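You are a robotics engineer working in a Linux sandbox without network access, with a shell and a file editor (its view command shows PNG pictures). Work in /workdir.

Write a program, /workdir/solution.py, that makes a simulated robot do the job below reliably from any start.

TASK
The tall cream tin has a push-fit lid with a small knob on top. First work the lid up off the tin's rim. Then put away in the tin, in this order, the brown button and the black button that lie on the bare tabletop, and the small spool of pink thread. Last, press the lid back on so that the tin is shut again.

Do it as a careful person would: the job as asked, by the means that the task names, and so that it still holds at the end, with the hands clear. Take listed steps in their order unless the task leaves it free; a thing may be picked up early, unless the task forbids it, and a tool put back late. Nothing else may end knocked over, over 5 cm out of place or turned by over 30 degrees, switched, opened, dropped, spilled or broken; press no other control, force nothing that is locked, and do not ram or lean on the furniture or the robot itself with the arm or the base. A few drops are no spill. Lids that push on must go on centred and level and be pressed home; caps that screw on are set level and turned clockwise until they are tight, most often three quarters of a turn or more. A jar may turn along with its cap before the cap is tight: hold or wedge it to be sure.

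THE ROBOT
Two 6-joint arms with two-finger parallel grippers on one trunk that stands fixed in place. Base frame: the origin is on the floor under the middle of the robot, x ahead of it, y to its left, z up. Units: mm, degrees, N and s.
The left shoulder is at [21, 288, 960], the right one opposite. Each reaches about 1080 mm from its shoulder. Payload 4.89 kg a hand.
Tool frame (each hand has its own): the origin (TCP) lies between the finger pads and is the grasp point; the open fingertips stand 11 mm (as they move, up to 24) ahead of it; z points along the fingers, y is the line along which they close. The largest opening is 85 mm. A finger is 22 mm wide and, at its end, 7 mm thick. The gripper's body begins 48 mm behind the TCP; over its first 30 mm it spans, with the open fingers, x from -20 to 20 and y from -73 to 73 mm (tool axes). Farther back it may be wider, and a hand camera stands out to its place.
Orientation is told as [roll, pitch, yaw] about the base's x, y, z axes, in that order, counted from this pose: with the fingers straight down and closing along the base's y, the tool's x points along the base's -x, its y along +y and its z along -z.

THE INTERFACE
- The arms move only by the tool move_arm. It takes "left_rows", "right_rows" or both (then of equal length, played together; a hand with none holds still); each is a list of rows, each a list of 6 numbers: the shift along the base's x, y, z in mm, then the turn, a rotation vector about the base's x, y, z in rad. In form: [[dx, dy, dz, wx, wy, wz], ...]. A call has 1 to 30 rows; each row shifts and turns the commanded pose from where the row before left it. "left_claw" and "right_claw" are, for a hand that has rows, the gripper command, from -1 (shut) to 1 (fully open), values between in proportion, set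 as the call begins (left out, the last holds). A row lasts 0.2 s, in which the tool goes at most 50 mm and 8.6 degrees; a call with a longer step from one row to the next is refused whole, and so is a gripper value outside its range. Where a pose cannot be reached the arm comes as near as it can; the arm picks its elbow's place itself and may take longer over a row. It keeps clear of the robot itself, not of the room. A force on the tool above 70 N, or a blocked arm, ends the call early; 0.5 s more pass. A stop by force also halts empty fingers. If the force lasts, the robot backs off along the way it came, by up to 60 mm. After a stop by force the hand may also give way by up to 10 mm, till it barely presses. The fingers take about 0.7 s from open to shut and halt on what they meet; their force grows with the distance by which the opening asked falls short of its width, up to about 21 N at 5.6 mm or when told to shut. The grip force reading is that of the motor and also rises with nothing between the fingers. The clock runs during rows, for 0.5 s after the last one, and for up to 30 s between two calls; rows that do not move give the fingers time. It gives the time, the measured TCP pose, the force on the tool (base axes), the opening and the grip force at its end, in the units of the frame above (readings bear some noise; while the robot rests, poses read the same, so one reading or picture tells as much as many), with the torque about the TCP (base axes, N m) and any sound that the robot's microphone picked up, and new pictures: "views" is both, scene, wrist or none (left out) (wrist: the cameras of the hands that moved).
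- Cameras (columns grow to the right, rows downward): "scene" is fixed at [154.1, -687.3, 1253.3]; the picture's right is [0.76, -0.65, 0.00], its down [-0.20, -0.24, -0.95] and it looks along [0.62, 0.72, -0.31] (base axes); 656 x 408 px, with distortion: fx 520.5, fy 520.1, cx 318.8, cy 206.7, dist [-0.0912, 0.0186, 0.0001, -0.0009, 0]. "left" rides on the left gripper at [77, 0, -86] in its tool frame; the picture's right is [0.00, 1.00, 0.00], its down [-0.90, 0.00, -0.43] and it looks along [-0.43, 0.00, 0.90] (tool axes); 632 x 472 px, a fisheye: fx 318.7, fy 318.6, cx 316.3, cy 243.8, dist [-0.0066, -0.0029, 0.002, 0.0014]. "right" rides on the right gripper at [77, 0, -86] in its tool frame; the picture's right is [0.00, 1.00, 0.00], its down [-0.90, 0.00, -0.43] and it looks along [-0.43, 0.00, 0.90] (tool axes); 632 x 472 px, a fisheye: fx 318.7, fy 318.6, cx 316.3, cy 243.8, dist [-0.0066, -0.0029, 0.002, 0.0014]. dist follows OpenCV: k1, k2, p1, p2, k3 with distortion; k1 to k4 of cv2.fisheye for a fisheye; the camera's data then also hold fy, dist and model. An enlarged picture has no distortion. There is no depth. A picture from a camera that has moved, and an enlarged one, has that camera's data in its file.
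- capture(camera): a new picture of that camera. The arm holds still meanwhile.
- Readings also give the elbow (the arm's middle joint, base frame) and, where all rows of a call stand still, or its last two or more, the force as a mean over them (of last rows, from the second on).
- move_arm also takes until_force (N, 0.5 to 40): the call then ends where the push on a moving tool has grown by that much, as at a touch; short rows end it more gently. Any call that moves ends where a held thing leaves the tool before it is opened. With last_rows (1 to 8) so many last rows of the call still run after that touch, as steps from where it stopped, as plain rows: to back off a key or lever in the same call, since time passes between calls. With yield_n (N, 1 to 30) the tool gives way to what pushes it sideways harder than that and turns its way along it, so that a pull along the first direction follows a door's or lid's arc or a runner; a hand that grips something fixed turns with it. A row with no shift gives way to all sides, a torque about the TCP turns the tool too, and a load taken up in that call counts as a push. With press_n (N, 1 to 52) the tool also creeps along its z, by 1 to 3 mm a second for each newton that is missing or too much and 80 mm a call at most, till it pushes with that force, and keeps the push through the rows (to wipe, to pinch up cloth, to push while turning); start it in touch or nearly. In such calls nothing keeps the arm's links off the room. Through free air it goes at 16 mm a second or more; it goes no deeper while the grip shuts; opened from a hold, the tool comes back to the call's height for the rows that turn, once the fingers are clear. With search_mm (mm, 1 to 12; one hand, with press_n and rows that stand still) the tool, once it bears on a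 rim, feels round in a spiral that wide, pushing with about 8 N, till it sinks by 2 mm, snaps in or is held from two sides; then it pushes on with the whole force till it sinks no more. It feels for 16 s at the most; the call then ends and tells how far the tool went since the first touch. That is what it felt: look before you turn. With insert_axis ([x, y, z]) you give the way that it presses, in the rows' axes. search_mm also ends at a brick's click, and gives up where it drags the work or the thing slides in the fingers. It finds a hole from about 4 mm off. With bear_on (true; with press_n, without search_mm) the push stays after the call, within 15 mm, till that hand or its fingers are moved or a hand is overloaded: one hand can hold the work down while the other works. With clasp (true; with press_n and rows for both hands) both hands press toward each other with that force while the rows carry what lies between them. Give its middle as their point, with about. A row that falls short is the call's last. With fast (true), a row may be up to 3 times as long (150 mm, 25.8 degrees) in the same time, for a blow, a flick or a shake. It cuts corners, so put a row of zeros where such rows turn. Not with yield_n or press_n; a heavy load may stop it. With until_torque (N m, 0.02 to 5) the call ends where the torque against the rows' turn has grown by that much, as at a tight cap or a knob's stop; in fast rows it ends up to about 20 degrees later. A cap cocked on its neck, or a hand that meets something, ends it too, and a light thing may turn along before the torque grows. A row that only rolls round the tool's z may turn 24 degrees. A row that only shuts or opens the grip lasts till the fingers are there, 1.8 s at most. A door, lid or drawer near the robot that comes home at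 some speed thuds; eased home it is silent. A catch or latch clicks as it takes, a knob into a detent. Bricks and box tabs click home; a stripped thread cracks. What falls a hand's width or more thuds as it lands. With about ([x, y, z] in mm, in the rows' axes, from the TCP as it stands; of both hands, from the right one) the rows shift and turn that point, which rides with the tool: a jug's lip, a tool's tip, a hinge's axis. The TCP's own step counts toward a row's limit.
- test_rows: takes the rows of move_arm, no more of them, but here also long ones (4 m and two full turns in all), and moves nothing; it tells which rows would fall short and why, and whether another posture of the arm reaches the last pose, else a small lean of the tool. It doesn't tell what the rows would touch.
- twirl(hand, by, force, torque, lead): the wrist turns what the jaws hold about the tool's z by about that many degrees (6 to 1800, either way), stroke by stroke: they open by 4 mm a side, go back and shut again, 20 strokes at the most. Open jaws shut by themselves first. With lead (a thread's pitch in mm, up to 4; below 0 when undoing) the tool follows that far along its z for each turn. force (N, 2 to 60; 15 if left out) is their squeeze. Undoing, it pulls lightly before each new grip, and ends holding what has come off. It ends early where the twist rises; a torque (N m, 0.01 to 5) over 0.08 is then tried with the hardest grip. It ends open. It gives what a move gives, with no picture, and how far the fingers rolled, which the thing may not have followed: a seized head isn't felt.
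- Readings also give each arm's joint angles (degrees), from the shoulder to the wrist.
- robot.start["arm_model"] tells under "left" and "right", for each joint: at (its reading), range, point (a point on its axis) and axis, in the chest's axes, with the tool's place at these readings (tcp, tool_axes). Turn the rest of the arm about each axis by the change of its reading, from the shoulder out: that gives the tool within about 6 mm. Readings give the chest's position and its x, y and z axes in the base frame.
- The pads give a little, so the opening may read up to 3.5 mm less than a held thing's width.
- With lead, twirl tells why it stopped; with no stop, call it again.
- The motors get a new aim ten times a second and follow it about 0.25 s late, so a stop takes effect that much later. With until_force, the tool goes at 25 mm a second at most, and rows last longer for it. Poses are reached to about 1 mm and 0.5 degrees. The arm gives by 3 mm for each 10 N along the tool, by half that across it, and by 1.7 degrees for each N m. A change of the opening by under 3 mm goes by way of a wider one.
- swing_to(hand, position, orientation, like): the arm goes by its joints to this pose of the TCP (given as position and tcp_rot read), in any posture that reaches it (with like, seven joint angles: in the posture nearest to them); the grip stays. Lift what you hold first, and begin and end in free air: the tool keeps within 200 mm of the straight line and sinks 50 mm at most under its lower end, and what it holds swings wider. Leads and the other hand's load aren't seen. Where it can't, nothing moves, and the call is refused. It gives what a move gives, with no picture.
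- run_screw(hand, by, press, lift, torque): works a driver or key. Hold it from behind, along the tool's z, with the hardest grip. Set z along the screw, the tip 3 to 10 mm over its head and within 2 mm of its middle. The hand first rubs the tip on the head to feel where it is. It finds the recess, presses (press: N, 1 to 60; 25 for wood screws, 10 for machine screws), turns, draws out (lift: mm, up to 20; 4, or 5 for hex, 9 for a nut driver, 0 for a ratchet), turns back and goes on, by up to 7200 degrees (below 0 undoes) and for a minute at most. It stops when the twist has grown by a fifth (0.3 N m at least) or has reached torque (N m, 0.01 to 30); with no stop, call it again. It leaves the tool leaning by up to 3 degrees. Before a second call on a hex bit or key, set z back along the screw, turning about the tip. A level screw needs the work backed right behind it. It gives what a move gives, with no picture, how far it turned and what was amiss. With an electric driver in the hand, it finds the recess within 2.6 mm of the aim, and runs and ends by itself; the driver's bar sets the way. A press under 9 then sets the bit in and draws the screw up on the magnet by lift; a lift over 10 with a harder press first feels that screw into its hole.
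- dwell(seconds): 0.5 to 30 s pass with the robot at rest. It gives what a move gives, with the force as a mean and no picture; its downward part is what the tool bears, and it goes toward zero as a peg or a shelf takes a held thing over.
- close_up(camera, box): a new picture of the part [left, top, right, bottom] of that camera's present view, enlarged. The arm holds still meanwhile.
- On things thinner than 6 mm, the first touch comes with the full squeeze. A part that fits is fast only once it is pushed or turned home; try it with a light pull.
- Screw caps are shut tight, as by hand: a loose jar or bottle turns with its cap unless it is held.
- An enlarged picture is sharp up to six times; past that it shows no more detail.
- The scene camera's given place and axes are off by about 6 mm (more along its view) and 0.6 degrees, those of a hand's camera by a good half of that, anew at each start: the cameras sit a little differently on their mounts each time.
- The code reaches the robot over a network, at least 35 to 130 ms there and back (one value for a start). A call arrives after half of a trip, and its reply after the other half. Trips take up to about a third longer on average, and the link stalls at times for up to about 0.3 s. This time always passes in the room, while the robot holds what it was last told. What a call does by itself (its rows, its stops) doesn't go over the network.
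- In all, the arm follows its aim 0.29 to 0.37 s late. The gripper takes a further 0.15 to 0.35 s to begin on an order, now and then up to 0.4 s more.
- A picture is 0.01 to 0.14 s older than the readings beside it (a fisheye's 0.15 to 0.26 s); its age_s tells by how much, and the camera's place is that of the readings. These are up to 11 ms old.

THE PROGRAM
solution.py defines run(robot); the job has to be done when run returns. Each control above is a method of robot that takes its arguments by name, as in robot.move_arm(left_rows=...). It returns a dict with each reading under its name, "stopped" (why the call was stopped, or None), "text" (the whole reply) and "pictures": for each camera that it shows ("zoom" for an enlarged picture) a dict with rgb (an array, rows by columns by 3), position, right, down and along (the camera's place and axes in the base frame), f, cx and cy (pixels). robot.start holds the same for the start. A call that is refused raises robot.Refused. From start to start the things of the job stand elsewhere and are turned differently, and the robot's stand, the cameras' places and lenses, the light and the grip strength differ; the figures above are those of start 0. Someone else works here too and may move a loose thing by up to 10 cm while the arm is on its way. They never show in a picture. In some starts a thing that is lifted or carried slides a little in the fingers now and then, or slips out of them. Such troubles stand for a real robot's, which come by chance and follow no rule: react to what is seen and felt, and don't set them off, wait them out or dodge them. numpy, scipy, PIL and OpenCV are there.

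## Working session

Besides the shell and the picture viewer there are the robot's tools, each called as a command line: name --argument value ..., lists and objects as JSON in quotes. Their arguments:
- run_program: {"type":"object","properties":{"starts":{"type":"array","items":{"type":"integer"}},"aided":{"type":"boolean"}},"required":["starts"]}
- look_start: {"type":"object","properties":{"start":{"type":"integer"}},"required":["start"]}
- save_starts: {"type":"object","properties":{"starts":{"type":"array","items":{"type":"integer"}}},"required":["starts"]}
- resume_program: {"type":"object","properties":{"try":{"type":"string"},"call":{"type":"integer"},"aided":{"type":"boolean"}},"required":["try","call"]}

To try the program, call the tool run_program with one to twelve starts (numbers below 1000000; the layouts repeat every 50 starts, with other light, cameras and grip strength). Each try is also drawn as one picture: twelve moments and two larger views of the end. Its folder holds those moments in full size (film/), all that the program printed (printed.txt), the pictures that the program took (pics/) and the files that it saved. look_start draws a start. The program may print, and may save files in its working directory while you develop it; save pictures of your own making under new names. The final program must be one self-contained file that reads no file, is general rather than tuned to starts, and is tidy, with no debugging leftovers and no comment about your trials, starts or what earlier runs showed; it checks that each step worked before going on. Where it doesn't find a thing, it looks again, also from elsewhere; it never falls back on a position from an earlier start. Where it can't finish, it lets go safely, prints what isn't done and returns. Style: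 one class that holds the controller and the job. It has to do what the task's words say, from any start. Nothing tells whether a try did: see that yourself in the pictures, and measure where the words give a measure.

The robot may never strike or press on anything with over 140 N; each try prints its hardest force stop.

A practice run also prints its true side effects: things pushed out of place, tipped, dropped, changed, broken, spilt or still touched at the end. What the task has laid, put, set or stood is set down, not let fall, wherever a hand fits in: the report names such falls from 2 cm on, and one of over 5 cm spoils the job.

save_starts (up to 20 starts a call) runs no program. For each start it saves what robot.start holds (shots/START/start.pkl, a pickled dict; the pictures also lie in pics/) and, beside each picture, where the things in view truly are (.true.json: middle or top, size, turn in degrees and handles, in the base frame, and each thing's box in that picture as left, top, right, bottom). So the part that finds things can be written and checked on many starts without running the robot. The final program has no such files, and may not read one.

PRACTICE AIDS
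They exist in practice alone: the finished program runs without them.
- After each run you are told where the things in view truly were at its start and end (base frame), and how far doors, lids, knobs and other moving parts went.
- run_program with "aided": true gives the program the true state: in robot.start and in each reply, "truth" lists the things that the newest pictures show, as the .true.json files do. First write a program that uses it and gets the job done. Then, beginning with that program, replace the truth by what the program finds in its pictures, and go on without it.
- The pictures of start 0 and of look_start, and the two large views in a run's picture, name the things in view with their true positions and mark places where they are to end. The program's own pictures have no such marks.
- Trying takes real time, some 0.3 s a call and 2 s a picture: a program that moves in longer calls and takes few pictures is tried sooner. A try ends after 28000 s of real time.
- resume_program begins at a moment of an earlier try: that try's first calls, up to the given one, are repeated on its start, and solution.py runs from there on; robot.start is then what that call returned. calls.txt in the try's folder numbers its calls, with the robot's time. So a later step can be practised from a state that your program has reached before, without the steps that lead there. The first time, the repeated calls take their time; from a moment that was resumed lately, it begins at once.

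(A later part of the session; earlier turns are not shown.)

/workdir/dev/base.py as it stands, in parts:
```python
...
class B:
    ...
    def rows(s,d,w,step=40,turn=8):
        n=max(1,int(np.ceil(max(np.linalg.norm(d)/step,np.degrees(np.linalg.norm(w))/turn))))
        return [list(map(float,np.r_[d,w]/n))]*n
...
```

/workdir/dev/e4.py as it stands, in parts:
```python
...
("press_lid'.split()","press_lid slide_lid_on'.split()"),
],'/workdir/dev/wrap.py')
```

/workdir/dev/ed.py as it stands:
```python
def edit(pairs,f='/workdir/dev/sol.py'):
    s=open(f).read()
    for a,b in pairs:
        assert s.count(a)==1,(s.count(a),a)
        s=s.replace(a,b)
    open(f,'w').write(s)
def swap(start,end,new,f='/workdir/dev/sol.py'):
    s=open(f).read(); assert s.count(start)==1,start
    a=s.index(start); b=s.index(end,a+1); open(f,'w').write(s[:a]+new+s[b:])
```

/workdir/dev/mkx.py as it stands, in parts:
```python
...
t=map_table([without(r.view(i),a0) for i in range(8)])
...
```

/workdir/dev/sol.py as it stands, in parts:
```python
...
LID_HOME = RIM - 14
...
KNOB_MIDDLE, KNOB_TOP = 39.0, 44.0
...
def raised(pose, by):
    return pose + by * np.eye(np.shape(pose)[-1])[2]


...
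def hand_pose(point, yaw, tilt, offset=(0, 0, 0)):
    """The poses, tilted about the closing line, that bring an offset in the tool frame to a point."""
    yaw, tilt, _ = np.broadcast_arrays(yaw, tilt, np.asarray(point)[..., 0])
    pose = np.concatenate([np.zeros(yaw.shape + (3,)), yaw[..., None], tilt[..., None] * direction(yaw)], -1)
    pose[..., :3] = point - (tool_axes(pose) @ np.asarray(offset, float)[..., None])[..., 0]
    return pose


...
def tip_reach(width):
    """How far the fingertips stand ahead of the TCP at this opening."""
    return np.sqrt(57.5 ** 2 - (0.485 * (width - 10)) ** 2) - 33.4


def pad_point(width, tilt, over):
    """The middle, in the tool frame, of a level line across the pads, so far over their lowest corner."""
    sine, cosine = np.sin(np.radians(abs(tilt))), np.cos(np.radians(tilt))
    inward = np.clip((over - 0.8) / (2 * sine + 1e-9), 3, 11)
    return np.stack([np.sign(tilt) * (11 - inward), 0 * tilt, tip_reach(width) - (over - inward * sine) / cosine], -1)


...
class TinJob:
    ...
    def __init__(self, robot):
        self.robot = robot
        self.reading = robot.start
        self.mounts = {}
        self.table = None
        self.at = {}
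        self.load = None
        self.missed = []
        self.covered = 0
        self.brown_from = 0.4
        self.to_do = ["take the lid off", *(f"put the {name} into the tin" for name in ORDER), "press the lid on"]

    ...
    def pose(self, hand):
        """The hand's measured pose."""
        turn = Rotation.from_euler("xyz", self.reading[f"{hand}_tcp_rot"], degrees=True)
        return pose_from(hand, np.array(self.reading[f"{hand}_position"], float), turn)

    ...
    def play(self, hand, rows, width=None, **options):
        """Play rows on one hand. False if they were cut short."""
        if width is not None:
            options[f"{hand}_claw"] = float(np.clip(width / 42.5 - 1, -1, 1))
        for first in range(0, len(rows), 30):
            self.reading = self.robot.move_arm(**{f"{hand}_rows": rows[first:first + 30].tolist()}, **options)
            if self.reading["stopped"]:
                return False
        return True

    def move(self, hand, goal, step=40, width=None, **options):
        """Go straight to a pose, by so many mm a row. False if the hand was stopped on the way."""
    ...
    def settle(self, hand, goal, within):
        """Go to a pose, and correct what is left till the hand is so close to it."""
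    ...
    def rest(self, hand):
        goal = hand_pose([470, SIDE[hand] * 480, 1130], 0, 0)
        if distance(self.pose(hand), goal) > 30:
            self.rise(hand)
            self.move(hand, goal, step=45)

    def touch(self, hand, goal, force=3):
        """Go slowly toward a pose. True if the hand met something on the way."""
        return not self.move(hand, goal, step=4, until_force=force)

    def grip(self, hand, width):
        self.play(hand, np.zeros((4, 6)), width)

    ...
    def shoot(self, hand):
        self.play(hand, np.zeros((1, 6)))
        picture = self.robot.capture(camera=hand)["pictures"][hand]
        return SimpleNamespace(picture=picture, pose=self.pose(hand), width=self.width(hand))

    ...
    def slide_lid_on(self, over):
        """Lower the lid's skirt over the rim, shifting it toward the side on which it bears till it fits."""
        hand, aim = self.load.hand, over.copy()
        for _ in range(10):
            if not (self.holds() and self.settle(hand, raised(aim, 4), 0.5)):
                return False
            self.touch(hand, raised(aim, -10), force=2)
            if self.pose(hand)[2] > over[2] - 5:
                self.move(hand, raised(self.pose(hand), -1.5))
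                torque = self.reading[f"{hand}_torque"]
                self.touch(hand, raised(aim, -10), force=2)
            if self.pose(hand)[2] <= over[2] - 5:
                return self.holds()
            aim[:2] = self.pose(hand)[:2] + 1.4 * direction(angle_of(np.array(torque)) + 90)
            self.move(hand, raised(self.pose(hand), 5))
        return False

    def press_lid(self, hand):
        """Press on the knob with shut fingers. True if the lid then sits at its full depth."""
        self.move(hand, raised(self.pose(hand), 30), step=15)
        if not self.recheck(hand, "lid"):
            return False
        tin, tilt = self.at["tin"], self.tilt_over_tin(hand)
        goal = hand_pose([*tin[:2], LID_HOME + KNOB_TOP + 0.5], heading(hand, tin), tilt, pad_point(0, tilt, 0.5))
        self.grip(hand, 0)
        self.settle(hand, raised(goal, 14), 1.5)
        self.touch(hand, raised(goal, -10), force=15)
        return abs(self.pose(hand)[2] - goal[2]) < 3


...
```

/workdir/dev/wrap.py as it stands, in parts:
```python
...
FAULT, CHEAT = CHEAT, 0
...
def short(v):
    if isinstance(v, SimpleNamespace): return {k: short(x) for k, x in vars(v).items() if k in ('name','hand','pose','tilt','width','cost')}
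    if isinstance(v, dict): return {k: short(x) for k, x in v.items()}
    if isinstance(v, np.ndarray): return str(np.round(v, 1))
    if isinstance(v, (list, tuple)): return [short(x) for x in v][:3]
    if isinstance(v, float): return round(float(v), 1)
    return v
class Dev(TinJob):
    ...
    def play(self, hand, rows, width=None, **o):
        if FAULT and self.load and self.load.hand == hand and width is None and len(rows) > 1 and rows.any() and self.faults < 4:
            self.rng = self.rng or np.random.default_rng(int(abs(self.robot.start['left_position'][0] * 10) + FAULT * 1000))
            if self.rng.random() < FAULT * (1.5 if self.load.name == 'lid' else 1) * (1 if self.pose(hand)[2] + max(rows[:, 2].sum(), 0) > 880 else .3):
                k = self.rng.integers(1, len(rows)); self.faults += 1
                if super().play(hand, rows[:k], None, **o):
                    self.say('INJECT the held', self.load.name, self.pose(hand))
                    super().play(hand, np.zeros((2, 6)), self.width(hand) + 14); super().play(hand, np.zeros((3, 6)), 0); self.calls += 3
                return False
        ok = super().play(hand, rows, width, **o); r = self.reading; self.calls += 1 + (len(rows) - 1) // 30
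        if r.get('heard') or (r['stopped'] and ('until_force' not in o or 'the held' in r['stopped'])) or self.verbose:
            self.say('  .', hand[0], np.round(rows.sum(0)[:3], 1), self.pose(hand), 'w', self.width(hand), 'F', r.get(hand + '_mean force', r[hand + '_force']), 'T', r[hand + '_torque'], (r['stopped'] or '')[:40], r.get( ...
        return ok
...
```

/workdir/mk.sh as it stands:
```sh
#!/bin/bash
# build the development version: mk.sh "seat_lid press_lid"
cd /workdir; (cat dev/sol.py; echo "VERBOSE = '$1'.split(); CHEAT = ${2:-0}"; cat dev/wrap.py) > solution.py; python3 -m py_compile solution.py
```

```bash
cd /workdir; tail -12 runs/022_start50/trace.txt | sed 's/  */ /g' | cut -c1-230; grep -B12 -A12 "close_on -> False" runs/022_start60/trace.txt | grep -v unseen | sed 's/  */ /g' | cut -c1-200; grep -h -A3 "press_lid \[" runs/017*/trace.txt runs/022*/trace.txt | grep "\. [lr] " | sed 's/  */ /g; s/T \[.*stopped//' | cut -c1-150
```

```text
258 393.6 plan_grasp -> {'name': 'lid', 'hand': 'right', 'pose': '[ 865. -425.6 812.4 -0.4 0. -0. ]', 'width': 21, 'tilt': 0.0, 'cost': 4.2}
262 397.4 spot #45x1 tin MISS [[739.0, -299.0, 827.0]]
262 397.4 spot #45x1 lid [ 865.8 -425. 760. 0. -0. ] err [-0.2 -0. ] tz 782.0 tilt 0
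262 397.4 close_on [{'name': 'lid', 'hand': 'right', 'pose': '[ 865. -425.6 812.4 -0.4 0. -0. ]', 'width': 21, 'tilt': 0.0, 'cost': 4.2}]
265 402.8 seat_lid 
 lid fit [-1.3 1.9 2.2 -1.2 3.2] 0.9 at [ 736.3 -408.4 915.6] [([736.0, -410.0, 937.0], 3)]
269 407.9 spot #46x1 tin [ 738.2 -298.6 760. -0. -0. ] err [-0.8 0.4] tz 827.0 tilt 0
270 410.1 slide_lid_on ['[ 739.8 -300.5 945.2 10.2 0. 0. ]']
278 418.7 . r [ -0.4 0.9 -14.5] [ 740.3 -301.2 932.4 10.5 0.3 -0.5] w 20.2 F [0.0, 0.0, -1.5] T [-0.04, -0.03, 0.0] stopped in row 4 (right hand): the force snap
279 421.0 press_lid ['right']
282 423.2 spot #47x1 lid [ 739.4 -300.2 881. 0. -0. ] err [ 0.4 -0.2] tz 904.0 tilt 0
Done: both buttons and the spool are in the tin, and its lid is pressed home.
 84 121.8 spot #17x2 brown button [913.3 -14.8 760. 0. -0. ] err [ 0.3 -0.8] tz 762.0 tilt 0
 84 121.8 fetch ['brown button']
 84 121.8 pick_up ['brown button', 12]
 84 121.8 plan_grasp -> {'name': 'brown button', 'hand': 'right', 'pose': '[915. -14. 785.8 25.4 9. 4.3]', 'width': 22, 'tilt': 10.0, 'cost': 14.4}
 87 125.9 spot #18x1 tin [ 880. -173.7 760. 0. -0. ] err [-1. -0.7] tz 827.0 tilt 0
 87 125.9 spot #18x1 brown button [913.4 -14.6 760. 0. 0. ] err [ 0.4 -0.6] tz 762.0 tilt 0
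 87 125.9 spot #18x1 black button [801.5 95.7 760. -0. -0. ] err [ 0.5 -0.3] tz 762.0 tilt 0
 87 125.9 plan_grasp -> {'name': 'brown button', 'hand': 'right', 'pose': '[915.1 -13.8 785.8 25.4 9. 4.3]', 'width': 22, 'tilt': 10.0, 'cost': 14.4}
 91 130.3 spot #19x1 tin MISS [[881.0, -173.0, 827.0]]
 91 130.3 spot #19x1 brown button [913.4 -14.2 760. -0. -0. ] err [ 0.4 -0.2] tz 762.0 tilt 0
 91 130.3 spot #19x1 black button [801.3 92.8 760. 0. 0. ] err [ 0.3 -3.2] tz 762.0 tilt 0
 91 130.3 close_on [{'name': 'brown button', 'hand': 'right', 'pose': '[915.1 -13.8 785.8 25.4 9. 4.3]', 'width': 22, 'tilt': 10.0, 'cost': 14.4}]
 96 138.9 close_on -> False
 96 138.9 plan_grasp -> {'name': 'brown button', 'hand': 'right', 'pose': '[915.3 -13.7 785.8 15.4 9.6 2.7]', 'width': 22, 'tilt': 10.0, 'cost': 14.7}
100 143.3 spot #20x1 tin [ 880.4 -173.7 760. 0. -0. ] err [-0.6 -0.7] tz 827.0 tilt 0
100 143.3 spot #20x1 brown button [871.2 -50.9 760. 0. 0. ] err [ 0.2 -0.9] tz 762.0 tilt 0
100 143.3 spot #20x1 black button [801.7 95.5 760. -0. -0. ] err [ 0.7 -0.5] tz 762.0 tilt 0
100 143.3 plan_grasp -> {'name': 'brown button', 'hand': 'right', 'pose': '[871.2 -50.9 784.2 44.5 0. 0. ]', 'width': 22, 'tilt': 0.0, 'cost': 5.0}
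104 148.2 spot #21x1 tin MISS [[881.0, -173.0, 827.0]]
104 148.2 spot #21x1 brown button [871.3 -50.6 760. 0. -0. ] err [ 0.3 -0.6] tz 762.0 tilt 0
104 148.2 spot #21x1 black button [801.2 93.3 760. 0. 0. ] err [ 0.2 -2.7] tz 762.0 tilt 0
104 148.2 close_on [{'name': 'brown button', 'hand': 'right', 'pose': '[871.2 -50.9 784.2 44.5 0. 0. ]', 'width': 22, 'tilt': 0.0, 'cost': 5.0}]
108 154.6 lower_into_tin 
108 154.6 plan_lift -> [878. -28. 784.2 25.6 0. 0. ]
108 155.7 INJECT the held brown button [870.8 -50.7 796.6 44.5 -0.2 -0.1]
188 293.9 . r [ 0. 0. 30.] [ 919.2 -170.5 962.9 16.3 5.1 1.2] w 48.1 F [0.1, 0.3, 0.2] T [-0.01, -0.02, 0.0] 
189 294.9 . r [0. 0. 0.] [ 919.1 -170.6 963. 16.3 5.1 1.2] w 48.1 F [-0.06, 0.11, 0.0] T [0.0, 0.0, 0.0] 
156 243.4 . l [ 0. 0. 30.] [923.9 49.3 966. -22.9 13.9 -5.9] w 47.9 F [-0.1, 0.8, 0.6] T [0.0, 0.01, 0.0] 
157 244.3 . l [0. 0. 0.] [923.8 49.3 965.8 -22.9 13.9 -5.9] w 47.9 F [-0.09, -0.33, 0.12] T [0.0, 0.01, -0.02] 
149 226.7 . r [ 0. 0. 30.] [ 830.6 -331.7 961.9 6.9 0.5 -0.1] w 48.6 F [0.6, -0.1, -0.6] T [0.01, 0.02, -0.03] 
150 227.7 . r [0. 0. 0.] [ 830.7 -331.7 961.8 6.9 0.4 -0.2] w 48.6 F [0.0, 0.11, -0.08] T [0.0, 0.02, -0.03] 
186 278.0 . r [ 0. 0. 30.] [ 769.1 -296.5 963.9 9.6 -0. -0.5] w 48.0 F [-0.1, 0.2, 0.1] T [0.0, 0.02, -0.02] 
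187 278.9 . r [0. 0. 0.] [ 769.2 -296.3 963.9 9.6 -0. -0.5] w 48.0 F [-0.05, 0.29, 0.03] T [0.03, -0.03, 0.04] 
153 221.7 . r [ 0. 0. 30.] [ 728.9 -221.5 965.1 16.7 0. 0.2] w 48.3 F [0.3, -1.0, 0.6] T [0.01, -0.01, -0.01] 
154 222.6 . r [0. 0. 0.] [ 729. -221.6 964.9 16.7 0. 0.2] w 48.3 F [0.05, 0.12, -0.11] T [0.02, -0.02, 0.01] 
182 278.3 . r [ 0. 0. 30.] [925.9 -54.4 964.9 23.3 14.1 6.1] w 48.5 F [-0.5, -0.7, -0.1] T [-0.02, 0.03, -0.01] 
183 279.3 . r [0. 0. 0.] [925.9 -54.5 965.1 23.3 14.1 6.1] w 48.5 F [0.31, 0.05, 0.21] T [0.0, 0.0, 0.0] 
260 373.4 . r [ 0. 0. 30.] [ 909.7 -176.3 964. 16.1 3.2 0.6] w 48.5 F [0.4, 0.0, 0.5] T [0.0, 0.03, 0.02] 
261 374.4 . r [0. 0. 0.] [ 909.8 -176.5 964. 16.1 3.1 0.6] w 48.5 F [0.14, 0.22, 0.0] T [-0.04, 0.0, -0.01] 
152 233.2 . r [ 0. 0. 30.] [ 835.3 -127.1 963.4 20.6 0. 0. ] w 48.0 F [0.5, -0.6, 0.0] T [0.0, 0.01, -0.02] 
153 234.2 . r [0. 0. 0.] [ 835.3 -127. 963.2 20.7 0. 0. ] w 48.0 F [-0.27, 0.04, -0.41] T [-0.01, 0.02, -0.02] 
154 224.3 . r [ 0. 0. 30.] [ 801.1 -319.5 961.8 7.9 -0.1 0.2] w 48.5 F [0.4, -0.1, -0.2] T [0.03, 0.02, -0.01] 
155 225.2 . r [0. 0. 0.] [ 801. -319.3 961.5 7.9 -0.2 0.2] w 48.5 F [0.21, -0.2, -0.04] T [-0.01, -0.02, 0.04] 
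196 285.3 . r [ 0. 0. 30.] [ 766.1 -228.1 963.6 15.1 0.3 0.1] w 48.2 F [-0.3, 0.0, -0.2] T [0.02, 0.02, 0.01] 
197 286.2 . r [0. 0. 0.] [ 766.1 -228.1 963.6 15.1 0.3 0.1] w 48.2 F [0.16, 0.13, 0.2] T [0.02, 0.02, 0.0] 
150 213.8 . r [ 0. 0. 30.] [ 794.1 -242.1 963.9 13.3 0.2 0. ] w 48.4 F [0.6, -0.1, 0.3] T [-0.01, -0.04, 0.02] 
151 214.6 . r [0. 0. 0.] [ 794. -242.1 963.8 13.3 0.1 0. ] w 48.4 F [0.06, 0.14, 0.17] T [0.0, 0.0, -0.01] 
165 229.5 . r [ 0. 0. 30.] [ 870.2 -216.2 961.2 14. -0.2 0.1] w 48.0 F [-0.3, 0.7, -0.1] T [-0.03, -0.03, 0.0] 
166 230.4 . r [0. 0. 0.] [ 870.2 -216.3 961.5 14. -0.2 0.1] w 48.0 F [0.1, -0.03, -0.22] T [0.06, 0.0, 0.02] 
271 397.2 . r [ -0.1 -0.1 -24.2] [ 849.4 -151.3 948.8 18.7 0. -0.1] w 0.0 F [0.8, -0.1, 1.2]  in row 7 (right hand): the force snap
```

```bash
cd /workdir; sed -n 88,100p runs/022_start60/calls.txt | tr '\n' ';'; echo; tail -14 runs/022_start50/calls.txt | tr '\n' ';'; cat > dev/x4.py <<'EOF'

def go(self):
    name = 'brown button'; self.at[name] = np.r_[913.4, -14.2, 760, 0, 0]; self.verbose = True
    offset = pad_point(22, np.array(10.), 2.6); hand = 'right'
    goal = hand_pose([913.4, -14.2, 763], 25.4, 10., offset); print(goal)
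    def T(): self.shoot(hand); print([t['centre'] for t in self.truth if t['name'] == 'button'])
    self.settle(hand, raised(goal, 8), 1.2)
    self.touch(hand, raised(goal, -6))
    self.move(hand, raised(self.pose(hand), tip_reach(22) - tip_reach(40) - 0.7)); T()
    self.grip(hand, 0); T()
EOF
python3 dev/mkx.py 022_start60 19 dev/x4.py
```

```text
88 127.3 s move_arm;89 129.3 s move_arm;90 130.3 s move_arm;91 130.4 s capture;92 131.9 s move_arm;93 133.6 s move_arm;94 134.6 s move_arm;95 136.8 s move_arm;96 138.9 s move_arm;97 141.2 s move_arm;98 142.4 s move_arm;99 143.3 s move_arm;100 143.5 s capture;
275 413.9 s move_arm;276 414.8 s move_arm;277 415.7 s move_arm;278 417.3 s move_arm;279 418.7 s move_arm;280 421.0 s move_arm;281 422.3 s move_arm;282 423.2 s move_arm;283 423.3 s capture;284 425.6 s move_arm;285 426.5 s move_arm;286 428.7 s move_arm;287 429.7 s move_arm;288 432.0 s move_arm;
```

resume_program --try "022_start60" --call 91 --aided true

```text
start 60: the program ran to its end; ended at 139 s after 8 calls; force stops 0; side effects: none; picture: runs/023_start60/film.png
truly, at the start (base frame, mm): button tin middle [881.0, -173.0, 827.0], turned -171.0 degrees; button middle [905.0, 25.0, 762.0], turned -109.0 degrees; button middle [801.0, 96.0, 762.0], turned -105.0 degrees; thread spool middle [843.0, 319.0, 781.0], turned -6.0 degrees; lid middle [881.0, -173.0, 903.0], turned -171.0 degrees
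truly, at the end (base frame, mm): button tin middle [881.0, -173.0, 827.0], turned -171.0 degrees; button middle [871.0, -50.0, 762.0], turned -108.0 degrees; button middle [801.0, 96.0, 762.0], turned -105.0 degrees; thread spool middle [843.0, 319.0, 781.0], turned -6.0 degrees; double-sided tape roll middle [1128.0, -83.0, 766.0], turned 90.0 degrees; rubber stamp middle [1080.0, 170.0, 799.0], turned 170.0 degrees; zip tape middle [1157.0, -157.0, 764.0], turned to 0.3 degrees (shut 0.0, open 100.0); zip tape middle [1212.0, -71.0, 762.0], turned to 0.2 degrees (shut 0.0, open 100.0); lid middle [876.0, -322.0, 782.0], turned 178.0 degrees; zip tape middle [1231.0, 25.0, 763.0], turned to -0.0 degrees (shut 0.0, open 100.0); wrapped thread roll middle [1111.0, -260.0, 787.0], turned 90.0 degrees; zip tape middle [1239.0, -40.0, 763.0], turned to 0.0 degrees (shut 0.0, open 100.0); zip tape middle [1250.0, -10.0, 762.0], turned to 0.0 degrees (shut 0.0, open 100.0); strip of clear wrapping film middle [1166.0, -236.0, 767.0], its own corners [[1162.0, -292.0, 766.0], [1189.0, -204.0, 793.0], [1177.0, -183.0, 770.0], [1157.0, -264.0, 784.0]], 76% lying open; zip tape middle [1239.0, -103.0, 764.0], turned to -0.0 degrees (shut 0.0, open 100.0); zip tape middle [1224.0, -158.0, 763.0], turned to 0.1 degrees (shut 0.0, open 100.0)
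truly, parts that move: zip tape turns from 0 (shut) to 100 (open) degrees: 0.3 at the start, 0.3 to 0.3 on the way, 0.3 at the end; zip tape turns from 0 (shut) to 100 (open) degrees: 0 at the start, 0 to 0 on the way, 0 at the end; zip tape turns from 0 (shut) to 100 (open) degrees: 0.1 at the start, 0.1 to 0.1 on the way, 0.1 at the end; zip tape turns from 0 (shut) to 100 (open) degrees: 0.2 at the start, 0.2 to 0.2 on the way, 0.2 at the end; zip tape turns from 0 (shut) to 100 (open) degrees: -0 at the start, -0 to -0 on the way, -0 at the end; zip tape turns from 0 (shut) to 100 (open) degrees: -0 at the start, -0 to -0 on the way, -0 at the end; zip tape turns from 0 (shut) to 100 (open) degrees: 0 at the start, 0 to 0 on the way, 0 at the end; presser lever turns from 0 (shut) to 70 (open) degrees: -0 at the start, -0 to -0 on the way, -0 at the end
slips 0 searches 0 seats 0 BIGERR 0 MISS 0 t 138.8 end
```

```bash
cd /workdir; sed 's/  */ /g' runs/023_start60/trace.txt | cut -c1-190
```

```text
[915.1 -13.4 785.8 25.4 9. 4.3]
 1 131.8 . r [ 0.3 1. -37.3] [915.2 -13.5 794.2 25.4 8.8 4.1] w 40.0 F [0.6, -0.2, 0.4] T [0.02, 0.0, 0.01] 
 2 133.6 . r [ -0.1 0.1 -14.4] [915.2 -13. 784. 25.4 9.5 4.5] w 40.0 F [0.1, 0.3, 1.4] T [-0.01, 0.04, 0.03] stopped in row 4 (right hand): the force 
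 3 134.5 . r [0. 0. 0.9] [915.3 -12.9 784.9 25.4 9.5 4.4] w 40.0 F [-0.6, -0.2, -0.1] T [-0.02, -0.01, 0.0] 
 4 135.5 . r [0. 0. 0.] [915.3 -12.9 785.1 25.4 9.5 4.4] w 40.0 F [0.0, -0.1, -0.19] T [-0.03, 0.01, -0.01] 
[[871.0, -50.0, 762.0], [801.0, 96.0, 762.0]]
 6 137.8 . r [0. 0. 0.] [915.3 -12.9 785.6 25.4 9.5 4.4] w 0.0 F [-0.08, 0.33, 0.71] T [0.01, 0.01, -0.01] 
 7 138.8 . r [0. 0. 0.] [915.3 -12.9 785.6 25.4 9.5 4.4] w 0.0 F [0.11, 0.58, 1.18] T [0.02, 0.01, 0.0] 
[[871.0, -50.0, 762.0], [801.0, 96.0, 762.0]]
end
```

```bash
cd /workdir; cat > dev/x4.py <<'EOF'

def go(self):
    hand = 'right'; self.verbose = True; tin = np.r_[739.4, -300.2]
    def T(): self.shoot(hand); print([(t['centre'], t['tilt'], t['foot_top_z'], t.get('handles')) for t in self.truth if t['name'] in ('lid', 'button tin')])
    goal = hand_pose([*tin, LID_HOME + KNOB_TOP + 0.5], 10., 0., pad_point(0, np.array(0.), 0.5)); print(goal)
    self.grip(hand, 0); T()
    for f in (15, 30):
        self.settle(hand, raised(goal, 14), 1.5)
        self.touch(hand, raised(goal, -15), force=f)
        self.move(hand, raised(goal, 30)); T()
    self.settle(hand, raised(goal, 3), 1.5)
    self.play(hand, np.zeros((6, 6)), press_n=25)
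    self.move(hand, raised(goal, 30)); T()
    self.rest(hand)
    o = self.robot.capture(camera='scene'); b = [t for t in o['truth'] if t['name'] == 'lid'][0]; print(b)
    x0, y0, x1, y1 = b['box']
    self.robot.close_up(camera='scene', box=[int(x0 - 15), int(y0 - 15), int(x1 + 15), int(y1 + 30)])
EOF
python3 dev/mkx.py 022_start50 47 dev/x4.py
```

```text
(no output)
```

resume_program --try "022_start50" --call 283 --aided true

```text
start 50: the program ran to its end; ended at 448 s after 22 calls; force stops 0; side effects: none; picture: runs/024_start50/film.png
truly, at the start (base frame, mm): button tin middle [739.0, -301.0, 827.0], turned 22.0 degrees; button middle [700.0, 200.0, 762.0], turned -73.0 degrees; button middle [868.0, 132.0, 762.0], turned -104.0 degrees; thread spool middle [863.0, 277.0, 781.0], turned -152.0 degrees; lid middle [739.0, -301.0, 903.0], turned 22.0 degrees
truly, at the end (base frame, mm): button tin middle [740.0, -300.0, 827.0], turned 22.0 degrees; button middle [740.0, -303.0, 766.0], turned -109.0 degrees; button middle [740.0, -301.0, 769.0], turned -118.0 degrees; thread spool middle [744.0, -304.0, 779.0], turned -84.0 degrees; lid middle [740.0, -301.0, 904.0], turned 25.0 degrees
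truly, parts that move: presser lever turns from 0 (shut) to 70 (open) degrees: -0 at the start, -0 to -0 on the way, -0 at the end; thread tension nut turns from -150 (shut) to 150 (open) degrees: 0 at the start, 0 to 0 on the way, 0 at the end; zip tape turns from 0 (shut) to 100 (open) degrees: 0.3 at the start, -0 to 0.3 on the way, 0.3 at the end; bobbin cover slides from 0 (shut) to 68 (open) mm: 0 at the start, 0 to 0 on the way, 0 at the end; needle bar slides from 0 (shut) to 23 (open) mm: 0 at the start, 0 to 0 on the way, 0 at the end; presser bar slides from 0 (shut) to 12 (open) mm: -0 at the start, -0 to -0 on the way, -0 at the end; roller foot turns from 0 (shut) to 360 (open) degrees: 0 at the start, 0 to 0 on the way, 0 at the end; zip tape turns from 0 (shut) to 100 (open) degrees: 0.3 at the start, 0.3 to 0.3 on the way, 0.3 at the end
slips 0 searches 0 seats 0 BIGERR 0 MISS 0 t 447.5 KeyError: 'box'
```

```bash
cd /workdir; sed 's/  */ /g' runs/024_start50/trace.txt | cut -c1-220; ls runs/024_start50/pics
```

```text
[ 739.4 -300.2 948.9 10. 0. 0. ]
 1 425.7 . r [0. 0. 0.] [ 738.9 -301.3 963. 10.5 -0.2 -0.2] w 0.2 F [0.07, 0.04, 0.09] T [0.0, 0.02, -0.05] 
 2 426.6 . r [0. 0. 0.] [ 738.9 -301.3 963. 10.5 -0.2 -0.2] w 0.2 F [-0.12, -0.12, 0.02] T [0.01, -0.04, 0.0] 
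[([739.0, -300.0, 827.0], 0, [760.0, 895.0], None), ([739.0, -300.0, 904.0], 0, [882.0, 926.0], [[739.0, -300.0, 922.0]])]
 4 427.6 . r [ 0.5 1.1 -0.1] [ 739.7 -300.6 962.9 9.9 0.1 0.2] w 0.2 F [-0.2, 0.2, 0.1] T [-0.01, -0.01, 0.0] 
 5 429.8 . r [ -0.3 0.4 -29. ] [ 741.3 -300. 949.9 9.9 0.2 -0.3] w 0.2 F [-0.5, 0.3, 1.3] T [-0.03, 0.03, 0.0] stopped in row 8 (right hand): the force 
 6 430.8 . r [-1.9 -0.2 29. ] [ 739. -299.5 977.9 9.9 -0.3 0. ] w 0.2 F [0.6, 0.3, 0.2] T [0.0, 0.02, 0.0] 
 7 431.7 . r [0. 0. 0.] [ 739.1 -299.5 977.9 9.9 -0.3 0. ] w 0.2 F [0.22, 0.13, -0.15] T [-0.01, -0.01, -0.05] 
[([739.0, -300.0, 827.0], 0, [760.0, 895.0], None), ([739.0, -300.0, 904.0], 0, [882.0, 926.0], [[739.0, -300.0, 922.0]])]
 9 432.9 . r [ 0.3 -0.7 -15. ] [ 739.4 -300.8 963.4 9.9 0.3 0.2] w 0.2 F [0.4, 0.1, -0.4] T [-0.01, 0.0, 0.01] 
 10 435.7 . r [ 0. 0.6 -29.5] [ 739.7 -300.3 949.7 9.9 0.3 0.1] w 0.2 F [0.3, 1.4, 2.1] T [0.01, -0.03, -0.02] stopped in row 8 (right hand): the force 
 11 436.9 . r [-0.3 0.1 29.2] [ 738.4 -301.4 978.5 10.3 -0.4 -0.1] w 0.2 F [0.7, -0.2, -0.5] T [0.01, 0.01, -0.05] 
 12 437.9 . r [0. 0. 0.] [ 738.4 -301.4 978.7 10.4 -0.4 -0.1] w 0.2 F [-0.03, -0.24, -0.18] T [-0.01, 0.07, -0.02] 
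[([739.0, -300.0, 827.0], 0, [760.0, 895.0], None), ([740.0, -301.0, 904.0], 0, [882.0, 926.0], [[740.0, -301.0, 922.0]])]
 14 439.2 . r [ 1. 1.2 -26.8] [ 740.7 -298.7 951.5 9.9 0.2 0. ] w 0.2 F [-0.5, 0.2, -0.3] T [0.05, 0.0, 0.0] 
 15 440.1 . r [-1.3 -1.5 0.4] [ 739.1 -300.6 952.1 9.9 0. 0. ] w 0.2 F [-0.8, -0.1, 0.0] T [0.0, -0.04, -0.02] 
 16 442.1 . r [0. 0. 0.] [ 739.9 -300.5 949.6 9.9 0.3 -0. ] w 0.2 F [-3.26, 0.07, 19.36] T [0.0, 0.16, -0.02] 
 17 443.1 . r [-0.5 0.3 29.3] [ 737.8 -300.3 965.9 9.9 -0.4 -0.2] w 0.2 F [0.6, -0.1, -0.2] T [0.02, 0.0, -0.01] 
 18 444.0 . r [0. 0. 0.] [ 737.8 -300.1 966.3 9.9 -0.4 -0.2] w 0.2 F [-0.07, 0.18, -0.15] T [0.02, -0.01, 0.0] 
[([740.0, -300.0, 827.0], 0, [760.0, 895.0], None), ([740.0, -301.0, 904.0], 0, [882.0, 926.0], [[740.0, -301.0, 922.0]])]
 20 445.0 . r [0. 0. 8.7] [ 738. -300.5 975.2 9.9 -0.4 -0.2] w 0.2 F [0.3, 0.1, -0.3] T [0.01, 0.01, -0.01] 
 21 447.5 . r [-268. -179.5 154.8] [ 469.1 -478.7 1130.5 0.1 -0. 0.1] w 0.2 F [-0.4, -0.4, 0.1] T [-0.02, 0.01, 0.03] 
{'name': 'lid', 'centre': [740.0, -301.0, 904.0], 'size': [112.0, 112.0, 44.0], 'yaw': 25.0, 'tilt': 0, 'foot_top_z': [882.0, 926.0], 'handles': [[740.0, -301.0, 922.0]]}
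Traceback (most recent call last):
 File "solution.py", line 1292, in run
 try: j.run()
 ~~~~~^^
 File "solution.py", line 1323, in _run
 go(self); print('end')
 ~~^^^^^^
 File "solution.py", line 1314, in go
 x0, y0, x1, y1 = b['box']
 ~^^^^^^^
KeyError: 'box'

325_right.json
325_right.png
328_right.json
328_right.png
333_right.json
333_right.png
339_right.json
339_right.png
345_right.json
345_right.png
348_scene.json
348_scene.png
```

```bash
cd /workdir; for d in runs/017* runs/019* runs/022*; do echo -n "${d:5} "; sed -n '/shut_tin/,$p' $d/trace.txt | grep -o "snap\|pop\|press_lid \[\|Done" | tr '\n' ' '; echo; done | sed 's/press_lid \[/P/g' | paste - - 
```

```text
017_start16 snap P Done 	017_start17 snap P Done 
017_start18 snap P Done 	017_start19 snap P Done 
017_start20 snap P Done 	017_start21 snap P Done 
017_start22 snap P Done 	017_start23 snap P Done 
017_start24 snap P Done 	017_start25 snap P Done 
017_start26 snap P Done 	017_start27 snap P Done 
019_start28 snap P Done 	019_start29 snap P Done 
019_start50 	019_start52 
019_start54 snap P Done 	019_start56 
022_start50 snap P Done 	022_start51 snap P Done 
022_start53 snap P Done 	022_start55 snap P Done 
022_start56 	022_start57 snap P Done 
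022_start58 snap pop snap pop snap pop snap pop snap pop snap pop snap pop snap pop snap P Done 	022_start59 snap P Done 
022_start60 snap P Done 	022_start61 snap pop P snap Done 
```

```bash
cd /workdir/dev; grep -h -o "[a-z, ]*\(snap\|pop\|thud\)[a-z, ]*$" ../runs/02*/trace.txt | sed 's/.*the force\|.*the held//' | sort | uniq -c; cat > e11.py <<'EOF'
from ed import *
edit([
('''            if self.reading["stopped"]:
                return False
        return True
''','''            heard = str(self.reading.get("heard"))
            if "snap" in heard or "pop" in heard:
                self.latched = heard.rfind("snap") > heard.rfind("pop")
            if self.reading["stopped"]:
                return False
        return True
'''),
('''        """Play rows on one hand. False if they were cut short."""''','''        """Play rows on one hand, and listen for the lid's snap or pop. False if they were cut short."""'''),
('''        self.missed = []
        self.covered = 0
''','''        self.missed = []
        self.latched = False
        self.covered = 0
'''),
('''        hand, aim = self.load.hand, over.copy()
''','''        hand, aim, self.latched = self.load.hand, over.copy(), False
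'''),
('''            if self.pose(hand)[2] <= over[2] - 5:
''','''            if self.pose(hand)[2] <= over[2] - 5 or self.latched:
'''),
('''        self.settle(hand, raised(goal, 14), 1.5)
        self.touch(hand, raised(goal, -10), force=15)
        return''','''        for force in (15, 20, 25):
            self.settle(hand, raised(goal, 14), 1.5)
            self.touch(hand, raised(goal, -10), force)
            if self.latched:
                break
        return'''),
('"""Press on the knob with shut fingers. True if the lid then sits at its full depth."""','"""Press on the knob with shut fingers till the lid is latched. True if it then sits at its full depth."""'),
])
edit([("if self.rng.random() < FAULT * (1.5 if self.load.name == 'lid' else 1) * (1 if self.pose(hand)[2] + max(rows[:, 2].sum(), 0) > 880 else .3):",
"if self.rng.random() < FAULT * min(np.linalg.norm(rows[:, :3].sum(0)), 160) / 100 * (1 if self.pose(hand)[2] + max(rows[:, 2].sum(), 0) > 880 else .3):")],'/workdir/dev/wrap.py')
EOF
python3 e11.py; cd ..; ./mk.sh "" 0.22
```

```text
     19   pop
      2   snap
      4   thud
     17  snap
      1  t snap
      1  thud
```

run_program --starts '[62,63,64,65,66,67,68,69,70,71]' --aided true

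```text
start 62: the program ran to its end; ended at 604 s after 342 calls; force stops 0; side effects: none; picture: runs/025_start62/film.png
truly, at the start (base frame, mm): button tin middle [897.0, -79.0, 827.0], turned 112.0 degrees; button middle [860.0, 166.0, 762.0], turned 35.0 degrees; button middle [927.0, 343.0, 762.0], turned 28.0 degrees; thread spool middle [781.0, 423.0, 781.0], turned -69.0 degrees
truly, at the end (base frame, mm): button tin middle [897.0, -79.0, 827.0], turned 112.0 degrees; button middle [908.0, -92.0, 766.0], turned 38.0 degrees; thread spool middle [919.0, -80.0, 778.0], turned -149.0 degrees
truly, parts that move: presser lever turns from 0 (shut) to 70 (open) degrees: -0 at the start, -0 to -0 on the way, -0 at the end; thread tension nut turns from -150 (shut) to 150 (open) degrees: 0 at the start, 0 to 0 on the way, 0 at the end; bobbin cover slides from 0 (shut) to 68 (open) mm: 0 at the start, 0 to 0 on the way, 0 at the end; zip tape turns from 0 (shut) to 100 (open) degrees: 0.3 at the start, 0.3 to 0.3 on the way, 0.3 at the end; zip tape turns from 0 (shut) to 100 (open) degrees: 0.3 at the start, 0.3 to 0.3 on the way, 0.3 at the end; zip tape turns from 0 (shut) to 100 (open) degrees: 0 at the start, 0 to 0 on the way, 0 at the end; zip tape turns from 0 (shut) to 100 (open) degrees: 0.1 at the start, 0.1 to 0.1 on the way, 0.1 at the end; zip tape turns from 0 (shut) to 100 (open) degrees: 0.2 at the start, 0.2 to 0.2 on the way, 0.2 at the end
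slips 7 searches 7 seats 0 BIGERR 0 MISS 11 t 604.0 341  592.7  let_go

start 63: the program ran to its end; ended at 341 s after 227 calls; force stops 0; side effects: none; picture: runs/025_start63/film.png
truly, at the start (base frame, mm): button tin middle [830.0, -80.0, 827.0], turned -18.0 degrees; button middle [716.0, -50.0, 762.0], turned -75.0 degrees; button middle [837.0, 5.0, 762.0], turned 62.0 degrees; thread spool middle [714.0, 104.0, 781.0], turned 79.0 degrees
truly, at the end (base frame, mm): button tin middle [830.0, -80.0, 827.0], turned -18.0 degrees; button middle [839.0, -107.0, 766.0], turned -92.0 degrees; button middle [831.0, -90.0, 768.0], turned 124.0 degrees; thread spool middle [833.0, -48.0, 785.0], turned 79.0 degrees
truly, parts that move: presser lever turns from 0 (shut) to 70 (open) degrees: -0 at the start, -0 to -0 on the way, -0 at the end; thread tension nut turns from -150 (shut) to 150 (open) degrees: 0 at the start, 0 to 0 on the way, 0 at the end; bobbin cover slides from 0 (shut) to 68 (open) mm: 0 at the start, 0 to 0 on the way, 0 at the end; zip tape turns from 0 (shut) to 100 (open) degrees: 0.3 at the start, 0.3 to 0.3 on the way, 0.3 at the end; zip tape turns from 0 (shut) to 100 (open) degrees: 0.3 at the start, 0.3 to 0.3 on the way, 0.3 at the end; zip tape turns from 0 (shut) to 100 (open) degrees: 0 at the start, 0 to 0 on the way, 0 at the end; zip tape turns from 0 (shut) to 100 (open) degrees: 0.1 at the start, 0.1 to 0.1 on the way, 0.1 at the end; zip tape turns from 0 (shut) to 100 (open) degrees: 0.2 at the start, 0.2 to 0.2 on the way, 0.2 at the end
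slips 4 searches 3 seats 1 BIGERR 0 MISS 7 t 340.5 Done: both buttons and the spool are in the tin, and its lid is pressed home.

start 64: the program ran to its end; ended at 400 s after 263 calls; force stops 0; side effects: none; picture: runs/025_start64/film.png
truly, at the start (base frame, mm): button tin middle [942.0, -202.0, 827.0], turned 136.0 degrees; button middle [898.0, 135.0, 762.0], turned -80.0 degrees; button middle [809.0, -73.0, 762.0], turned 83.0 degrees; thread spool middle [765.0, 103.0, 781.0], turned -117.0 degrees
truly, at the end (base frame, mm): button tin middle [940.0, -201.0, 827.0], turned 136.0 degrees; thread spool middle [953.0, -219.0, 778.0], turned -68.0 degrees
truly, parts that move: zip tape turns from 0 (shut) to 100 (open) degrees: 0.3 at the start, 0.3 to 0.3 on the way, 0.3 at the end; zip tape turns from 0 (shut) to 100 (open) degrees: 0 at the start, 0 to 0 on the way, 0 at the end; zip tape turns from 0 (shut) to 100 (open) degrees: 0.1 at the start, 0.1 to 0.1 on the way, 0.1 at the end; zip tape turns from 0 (shut) to 100 (open) degrees: 0.2 at the start, 0.2 to 0.2 on the way, 0.2 at the end; zip tape turns from 0 (shut) to 100 (open) degrees: -0 at the start, -0 to -0 on the way, -0 at the end; presser lever turns from 0 (shut) to 70 (open) degrees: -0 at the start, -0 to -0 on the way, -0 at the end; bobbin cover slides from 0 (shut) to 68 (open) mm: 0 at the start, 0 to 0 on the way, 0 at the end; thread tension nut turns from -150 (shut) to 150 (open) degrees: 0 at the start, 0 to 0 on the way, 0 at the end
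slips 3 searches 3 seats 1 BIGERR 0 MISS 5 t 400.2 Done: both buttons and the spool are in the tin, and its lid is pressed home.

start 65: the program ran to its end; ended at 443 s after 319 calls; force stops 0; side effects: none; picture: runs/025_start65/film.png
truly, at the start (base frame, mm): button tin middle [752.0, -124.0, 827.0], turned 123.0 degrees; button middle [859.0, -48.0, 762.0], turned -164.0 degrees; button middle [862.0, 299.0, 762.0], turned 16.0 degrees; thread spool middle [859.0, 34.0, 781.0], turned -152.0 degrees; lid middle [752.0, -124.0, 903.0], turned 123.0 degrees
truly, at the end (base frame, mm): button tin middle [752.0, -123.0, 827.0], turned 123.0 degrees; button middle [749.0, -123.0, 766.0], turned -177.0 degrees; button middle [725.0, -106.0, 766.0], turned 148.0 degrees; thread spool middle [768.0, -129.0, 780.0], turned -110.0 degrees
truly, parts that move: presser lever turns from 0 (shut) to 70 (open) degrees: -0 at the start, -0 to -0 on the way, -0 at the end; thread tension nut turns from -150 (shut) to 150 (open) degrees: 0 at the start, 0 to 0 on the way, 0 at the end; bobbin cover slides from 0 (shut) to 68 (open) mm: 0 at the start, 0 to 0 on the way, 0 at the end; zip tape turns from 0 (shut) to 100 (open) degrees: 0.3 at the start, -0 to 0.3 on the way, 0.3 at the end; needle bar slides from 0 (shut) to 23 (open) mm: 0 at the start, 0 to 0 on the way, 0 at the end; presser bar slides from 0 (shut) to 12 (open) mm: -0 at the start, -0 to -0 on the way, -0 at the end; sprung presser shoe slides from 0 (shut) to 6 (open) mm: -0 at the start, -0 to -0 on the way, -0 at the end; roller foot turns from 0 (shut) to 360 (open) degrees: 0 at the start, 0 to 0 on the way, 0 at the end
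slips 6 searches 6 seats 1 BIGERR 0 MISS 11 t 442.8 Done: both buttons and the spool are in the tin, and its lid is pressed home.

start 66: the program ran to its end; ended at 401 s after 264 calls; force stops 0; side effects: none; picture: runs/025_start66/film.png
truly, at the start (base frame, mm): button tin middle [920.0, -171.0, 827.0], turned 119.0 degrees; button middle [950.0, 242.0, 762.0], turned -33.0 degrees; button middle [759.0, -23.0, 762.0], turned 62.0 degrees; thread spool middle [964.0, 125.0, 781.0], turned -74.0 degrees
truly, at the end (base frame, mm): button tin middle [921.0, -171.0, 827.0], turned 119.0 degrees; thread spool middle [945.0, -172.0, 778.0], turned 37.0 degrees
truly, parts that move: presser lever turns from 0 (shut) to 70 (open) degrees: -0 at the start, -0 to -0 on the way, -0 at the end; thread tension nut turns from -150 (shut) to 150 (open) degrees: 0 at the start, 0 to 0 on the way, 0 at the end; zip tape turns from 0 (shut) to 100 (open) degrees: 0.3 at the start, 0.3 to 0.3 on the way, 0.3 at the end; zip tape turns from 0 (shut) to 100 (open) degrees: 0 at the start, 0 to 0 on the way, 0 at the end; zip tape turns from 0 (shut) to 100 (open) degrees: 0.1 at the start, 0.1 to 0.1 on the way, 0.1 at the end; zip tape turns from 0 (shut) to 100 (open) degrees: -0.1 at the start, -0.1 to -0.1 on the way, -0.1 at the end; zip tape turns from 0 (shut) to 100 (open) degrees: -0 at the start, -0 to -0 on the way, -0 at the end; zip tape turns from 0 (shut) to 100 (open) degrees: 0.2 at the start, 0.2 to 0.2 on the way, 0.2 at the end
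slips 4 searches 4 seats 1 BIGERR 0 MISS 6 t 401.3 Done: both buttons and the spool are in the tin, and its lid is pressed home.

start 67: the program ran to its end; ended at 300 s after 192 calls; force stops 0; side effects: none; picture: runs/025_start67/film.png
truly, at the start (base frame, mm): button tin middle [929.0, 50.0, 827.0], turned 32.0 degrees; button middle [753.0, 23.0, 762.0], turned -54.0 degrees; button middle [839.0, 140.0, 762.0], turned 175.0 degrees; thread spool middle [939.0, 198.0, 781.0], turned -9.0 degrees
truly, at the end (base frame, mm): button tin middle [924.0, 49.0, 827.0], turned 32.0 degrees
truly, parts that move: presser lever turns from 0 (shut) to 70 (open) degrees: -0 at the start, -0 to -0 on the way, -0 at the end; thread tension nut turns from -150 (shut) to 150 (open) degrees: 0 at the start, 0 to 0 on the way, 0 at the end; zip tape turns from 0 (shut) to 100 (open) degrees: 0.3 at the start, 0.3 to 0.3 on the way, 0.3 at the end; zip tape turns from 0 (shut) to 100 (open) degrees: 0.3 at the start, 0.3 to 0.3 on the way, 0.3 at the end; zip tape turns from 0 (shut) to 100 (open) degrees: 0.2 at the start, 0.2 to 0.2 on the way, 0.2 at the end; zip tape turns from 0 (shut) to 100 (open) degrees: -0 at the start, -0 to -0 on the way, -0 at the end; zip tape turns from 0 (shut) to 100 (open) degrees: 0 at the start, 0 to 0 on the way, 0 at the end; zip tape turns from 0 (shut) to 100 (open) degrees: 0 at the start, 0 to 0 on the way, 0 at the end
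slips 3 searches 2 seats 1 BIGERR 0 MISS 3 t 299.7 Done: both buttons and the spool are in the tin, and its lid is pressed home.

start 68: the program ran to its end; ended at 506 s after 320 calls; force stops 0; side effects: none; picture: runs/025_start68/film.png
truly, at the start (base frame, mm): button tin middle [830.0, -332.0, 827.0], turned -27.0 degrees; button middle [762.0, 53.0, 762.0], turned 10.0 degrees; button middle [735.0, 138.0, 762.0], turned -36.0 degrees; thread spool middle [790.0, 6.0, 781.0], turned -48.0 degrees; lid middle [830.0, -332.0, 903.0], turned -27.0 degrees
truly, at the end (base frame, mm): button tin middle [830.0, -332.0, 827.0], turned -27.0 degrees; button middle [858.0, -307.0, 775.0], turned -138.0 degrees; button middle [815.0, -323.0, 766.0], turned -45.0 degrees; thread spool middle [843.0, -343.0, 778.0], turned -122.0 degrees
truly, parts that move: presser lever turns from 0 (shut) to 70 (open) degrees: -0 at the start, -0 to -0 on the way, -0 at the end; thread tension nut turns from -150 (shut) to 150 (open) degrees: 0 at the start, 0 to 0 on the way, 0 at the end; zip tape turns from 0 (shut) to 100 (open) degrees: 0.3 at the start, 0.3 to 0.3 on the way, 0.3 at the end; bobbin cover slides from 0 (shut) to 68 (open) mm: 0 at the start, 0 to 0 on the way, 0 at the end; needle bar slides from 0 (shut) to 23 (open) mm: 0 at the start, 0 to 0 on the way, 0 at the end; presser bar slides from 0 (shut) to 12 (open) mm: -0 at the start, -0 to -0 on the way, -0 at the end; sprung presser shoe slides from 0 (shut) to 6 (open) mm: -0 at the start, -0 to -0 on the way, -0 at the end; roller foot turns from 0 (shut) to 360 (open) degrees: 0 at the start, 0 to 0 on the way, 0 at the end
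slips 5 searches 6 seats 2 BIGERR 0 MISS 8 t 506.1 Done: both buttons and the spool are in the tin, and its lid is pressed home.

start 69: the program ran to its end; ended at 408 s after 283 calls; force stops 0; side effects: none; picture: runs/025_start69/film.png
truly, at the start (base frame, mm): button tin middle [770.0, -296.0, 827.0], turned -17.0 degrees; button middle [760.0, 237.0, 762.0], turned -1.0 degrees; button middle [727.0, -125.0, 762.0], turned 151.0 degrees; thread spool middle [822.0, 198.0, 781.0], turned 163.0 degrees; lid middle [770.0, -296.0, 903.0], turned -17.0 degrees
truly, at the end (base frame, mm): button tin middle [771.0, -296.0, 827.0], turned -17.0 degrees; thread spool middle [767.0, -300.0, 778.0], turned -81.0 degrees; lid middle [771.0, -296.0, 903.0], turned -17.0 degrees
truly, parts that move: presser lever turns from 0 (shut) to 70 (open) degrees: -0 at the start, -0 to -0 on the way, -0 at the end; thread tension nut turns from -150 (shut) to 150 (open) degrees: 0 at the start, 0 to 0 on the way, 0 at the end; bobbin cover slides from 0 (shut) to 68 (open) mm: 0 at the start, 0 to 0 on the way, 0 at the end; zip tape turns from 0 (shut) to 100 (open) degrees: 0.3 at the start, -0 to 0.3 on the way, 0.3 at the end; zip tape turns from 0 (shut) to 100 (open) degrees: 0.3 at the start, 0.3 to 0.3 on the way, 0.3 at the end; zip tape turns from 0 (shut) to 100 (open) degrees: 0 at the start, 0 to 0 on the way, 0 at the end; zip tape turns from 0 (shut) to 100 (open) degrees: 0.1 at the start, 0.1 to 0.1 on the way, 0.1 at the end; zip tape turns from 0 (shut) to 100 (open) degrees: 0.2 at the start, 0.2 to 0.2 on the way, 0.2 at the end
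slips 4 searches 3 seats 1 BIGERR 0 MISS 5 t 408.2 Done: both buttons and the spool are in the tin, and its lid is pressed home.

start 70: the program ran to its end; ended at 445 s after 281 calls; force stops 0; side effects: none; picture: runs/025_start70/film.png
truly, at the start (base frame, mm): button tin middle [731.0, -220.0, 827.0], turned -76.0 degrees; button middle [888.0, -130.0, 762.0], turned -11.0 degrees; button middle [691.0, 234.0, 762.0], turned 30.0 degrees; thread spool middle [856.0, 142.0, 781.0], turned 67.0 degrees; lid middle [731.0, -220.0, 903.0], turned -76.0 degrees
truly, at the end (base frame, mm): button tin middle [731.0, -219.0, 827.0], turned -76.0 degrees; button middle [731.0, -231.0, 766.0], turned -8.0 degrees; button middle [761.0, -235.0, 766.0], turned 57.0 degrees; thread spool middle [729.0, -190.0, 778.0], turned 99.0 degrees; lid middle [731.0, -219.0, 903.0], turned -76.0 degrees
truly, parts that move: zip tape turns from 0 (shut) to 100 (open) degrees: 0.3 at the start, 0.3 to 0.3 on the way, 0.3 at the end; zip tape turns from 0 (shut) to 100 (open) degrees: 0.2 at the start, 0.2 to 0.2 on the way, 0.2 at the end; presser lever turns from 0 (shut) to 70 (open) degrees: -0 at the start, -0 to -0 on the way, -0 at the end; thread tension nut turns from -150 (shut) to 150 (open) degrees: 0 at the start, 0 to 0 on the way, 0 at the end; bobbin cover slides from 0 (shut) to 68 (open) mm: 0 at the start, 0 to 0 on the way, 0 at the end; needle bar slides from 0 (shut) to 23 (open) mm: 0 at the start, 0 to 0 on the way, 0 at the end; presser bar slides from 0 (shut) to 12 (open) mm: -0 at the start, -0 to -0 on the way, -0 at the end; sprung presser shoe slides from 0 (shut) to 6 (open) mm: -0 at the start, -0 to -0 on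 the way, -0 at the end
slips 4 searches 4 seats 1 BIGERR 0 MISS 5 t 445.3 Done: both buttons and the spool are in the tin, and its lid is pressed home.

start 71: the program ran to its end; ended at 383 s after 267 calls; force stops 0; side effects: none; picture: runs/025_start71/film.png
truly, at the start (base frame, mm): button tin middle [906.0, -68.0, 827.0], turned 169.0 degrees; button middle [746.0, 46.0, 762.0], turned -169.0 degrees; button middle [785.0, -27.0, 762.0], turned -134.0 degrees; thread spool middle [878.0, 112.0, 781.0], turned 28.0 degrees
truly, at the end (base frame, mm): button tin middle [906.0, -65.0, 827.0], turned 170.0 degrees; thread spool middle [876.0, -65.0, 778.0], turned 177.0 degrees
truly, parts that move: presser lever turns from 0 (shut) to 70 (open) degrees: -0 at the start, -0 to -0 on the way, -0 at the end; thread tension nut turns from -150 (shut) to 150 (open) degrees: 0 at the start, 0 to 0 on the way, 0 at the end; zip tape turns from 0 (shut) to 100 (open) degrees: 0.3 at the start, 0.3 to 0.3 on the way, 0.3 at the end; zip tape turns from 0 (shut) to 100 (open) degrees: 0.3 at the start, 0.3 to 0.3 on the way, 0.3 at the end; zip tape turns from 0 (shut) to 100 (open) degrees: 0.2 at the start, 0.2 to 0.2 on the way, 0.2 at the end; zip tape turns from 0 (shut) to 100 (open) degrees: 0.1 at the start, 0.1 to 0.1 on the way, 0.1 at the end; zip tape turns from 0 (shut) to 100 (open) degrees: 0 at the start, 0 to 0 on the way, 0 at the end; zip tape turns from 0 (shut) to 100 (open) degrees: -0.1 at the start, -0.1 to -0.1 on the way, -0.1 at the end
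slips 4 searches 3 seats 1 BIGERR 0 MISS 13 t 383.1 Done: both buttons and the spool are in the tin, and its lid is pressed home.
```

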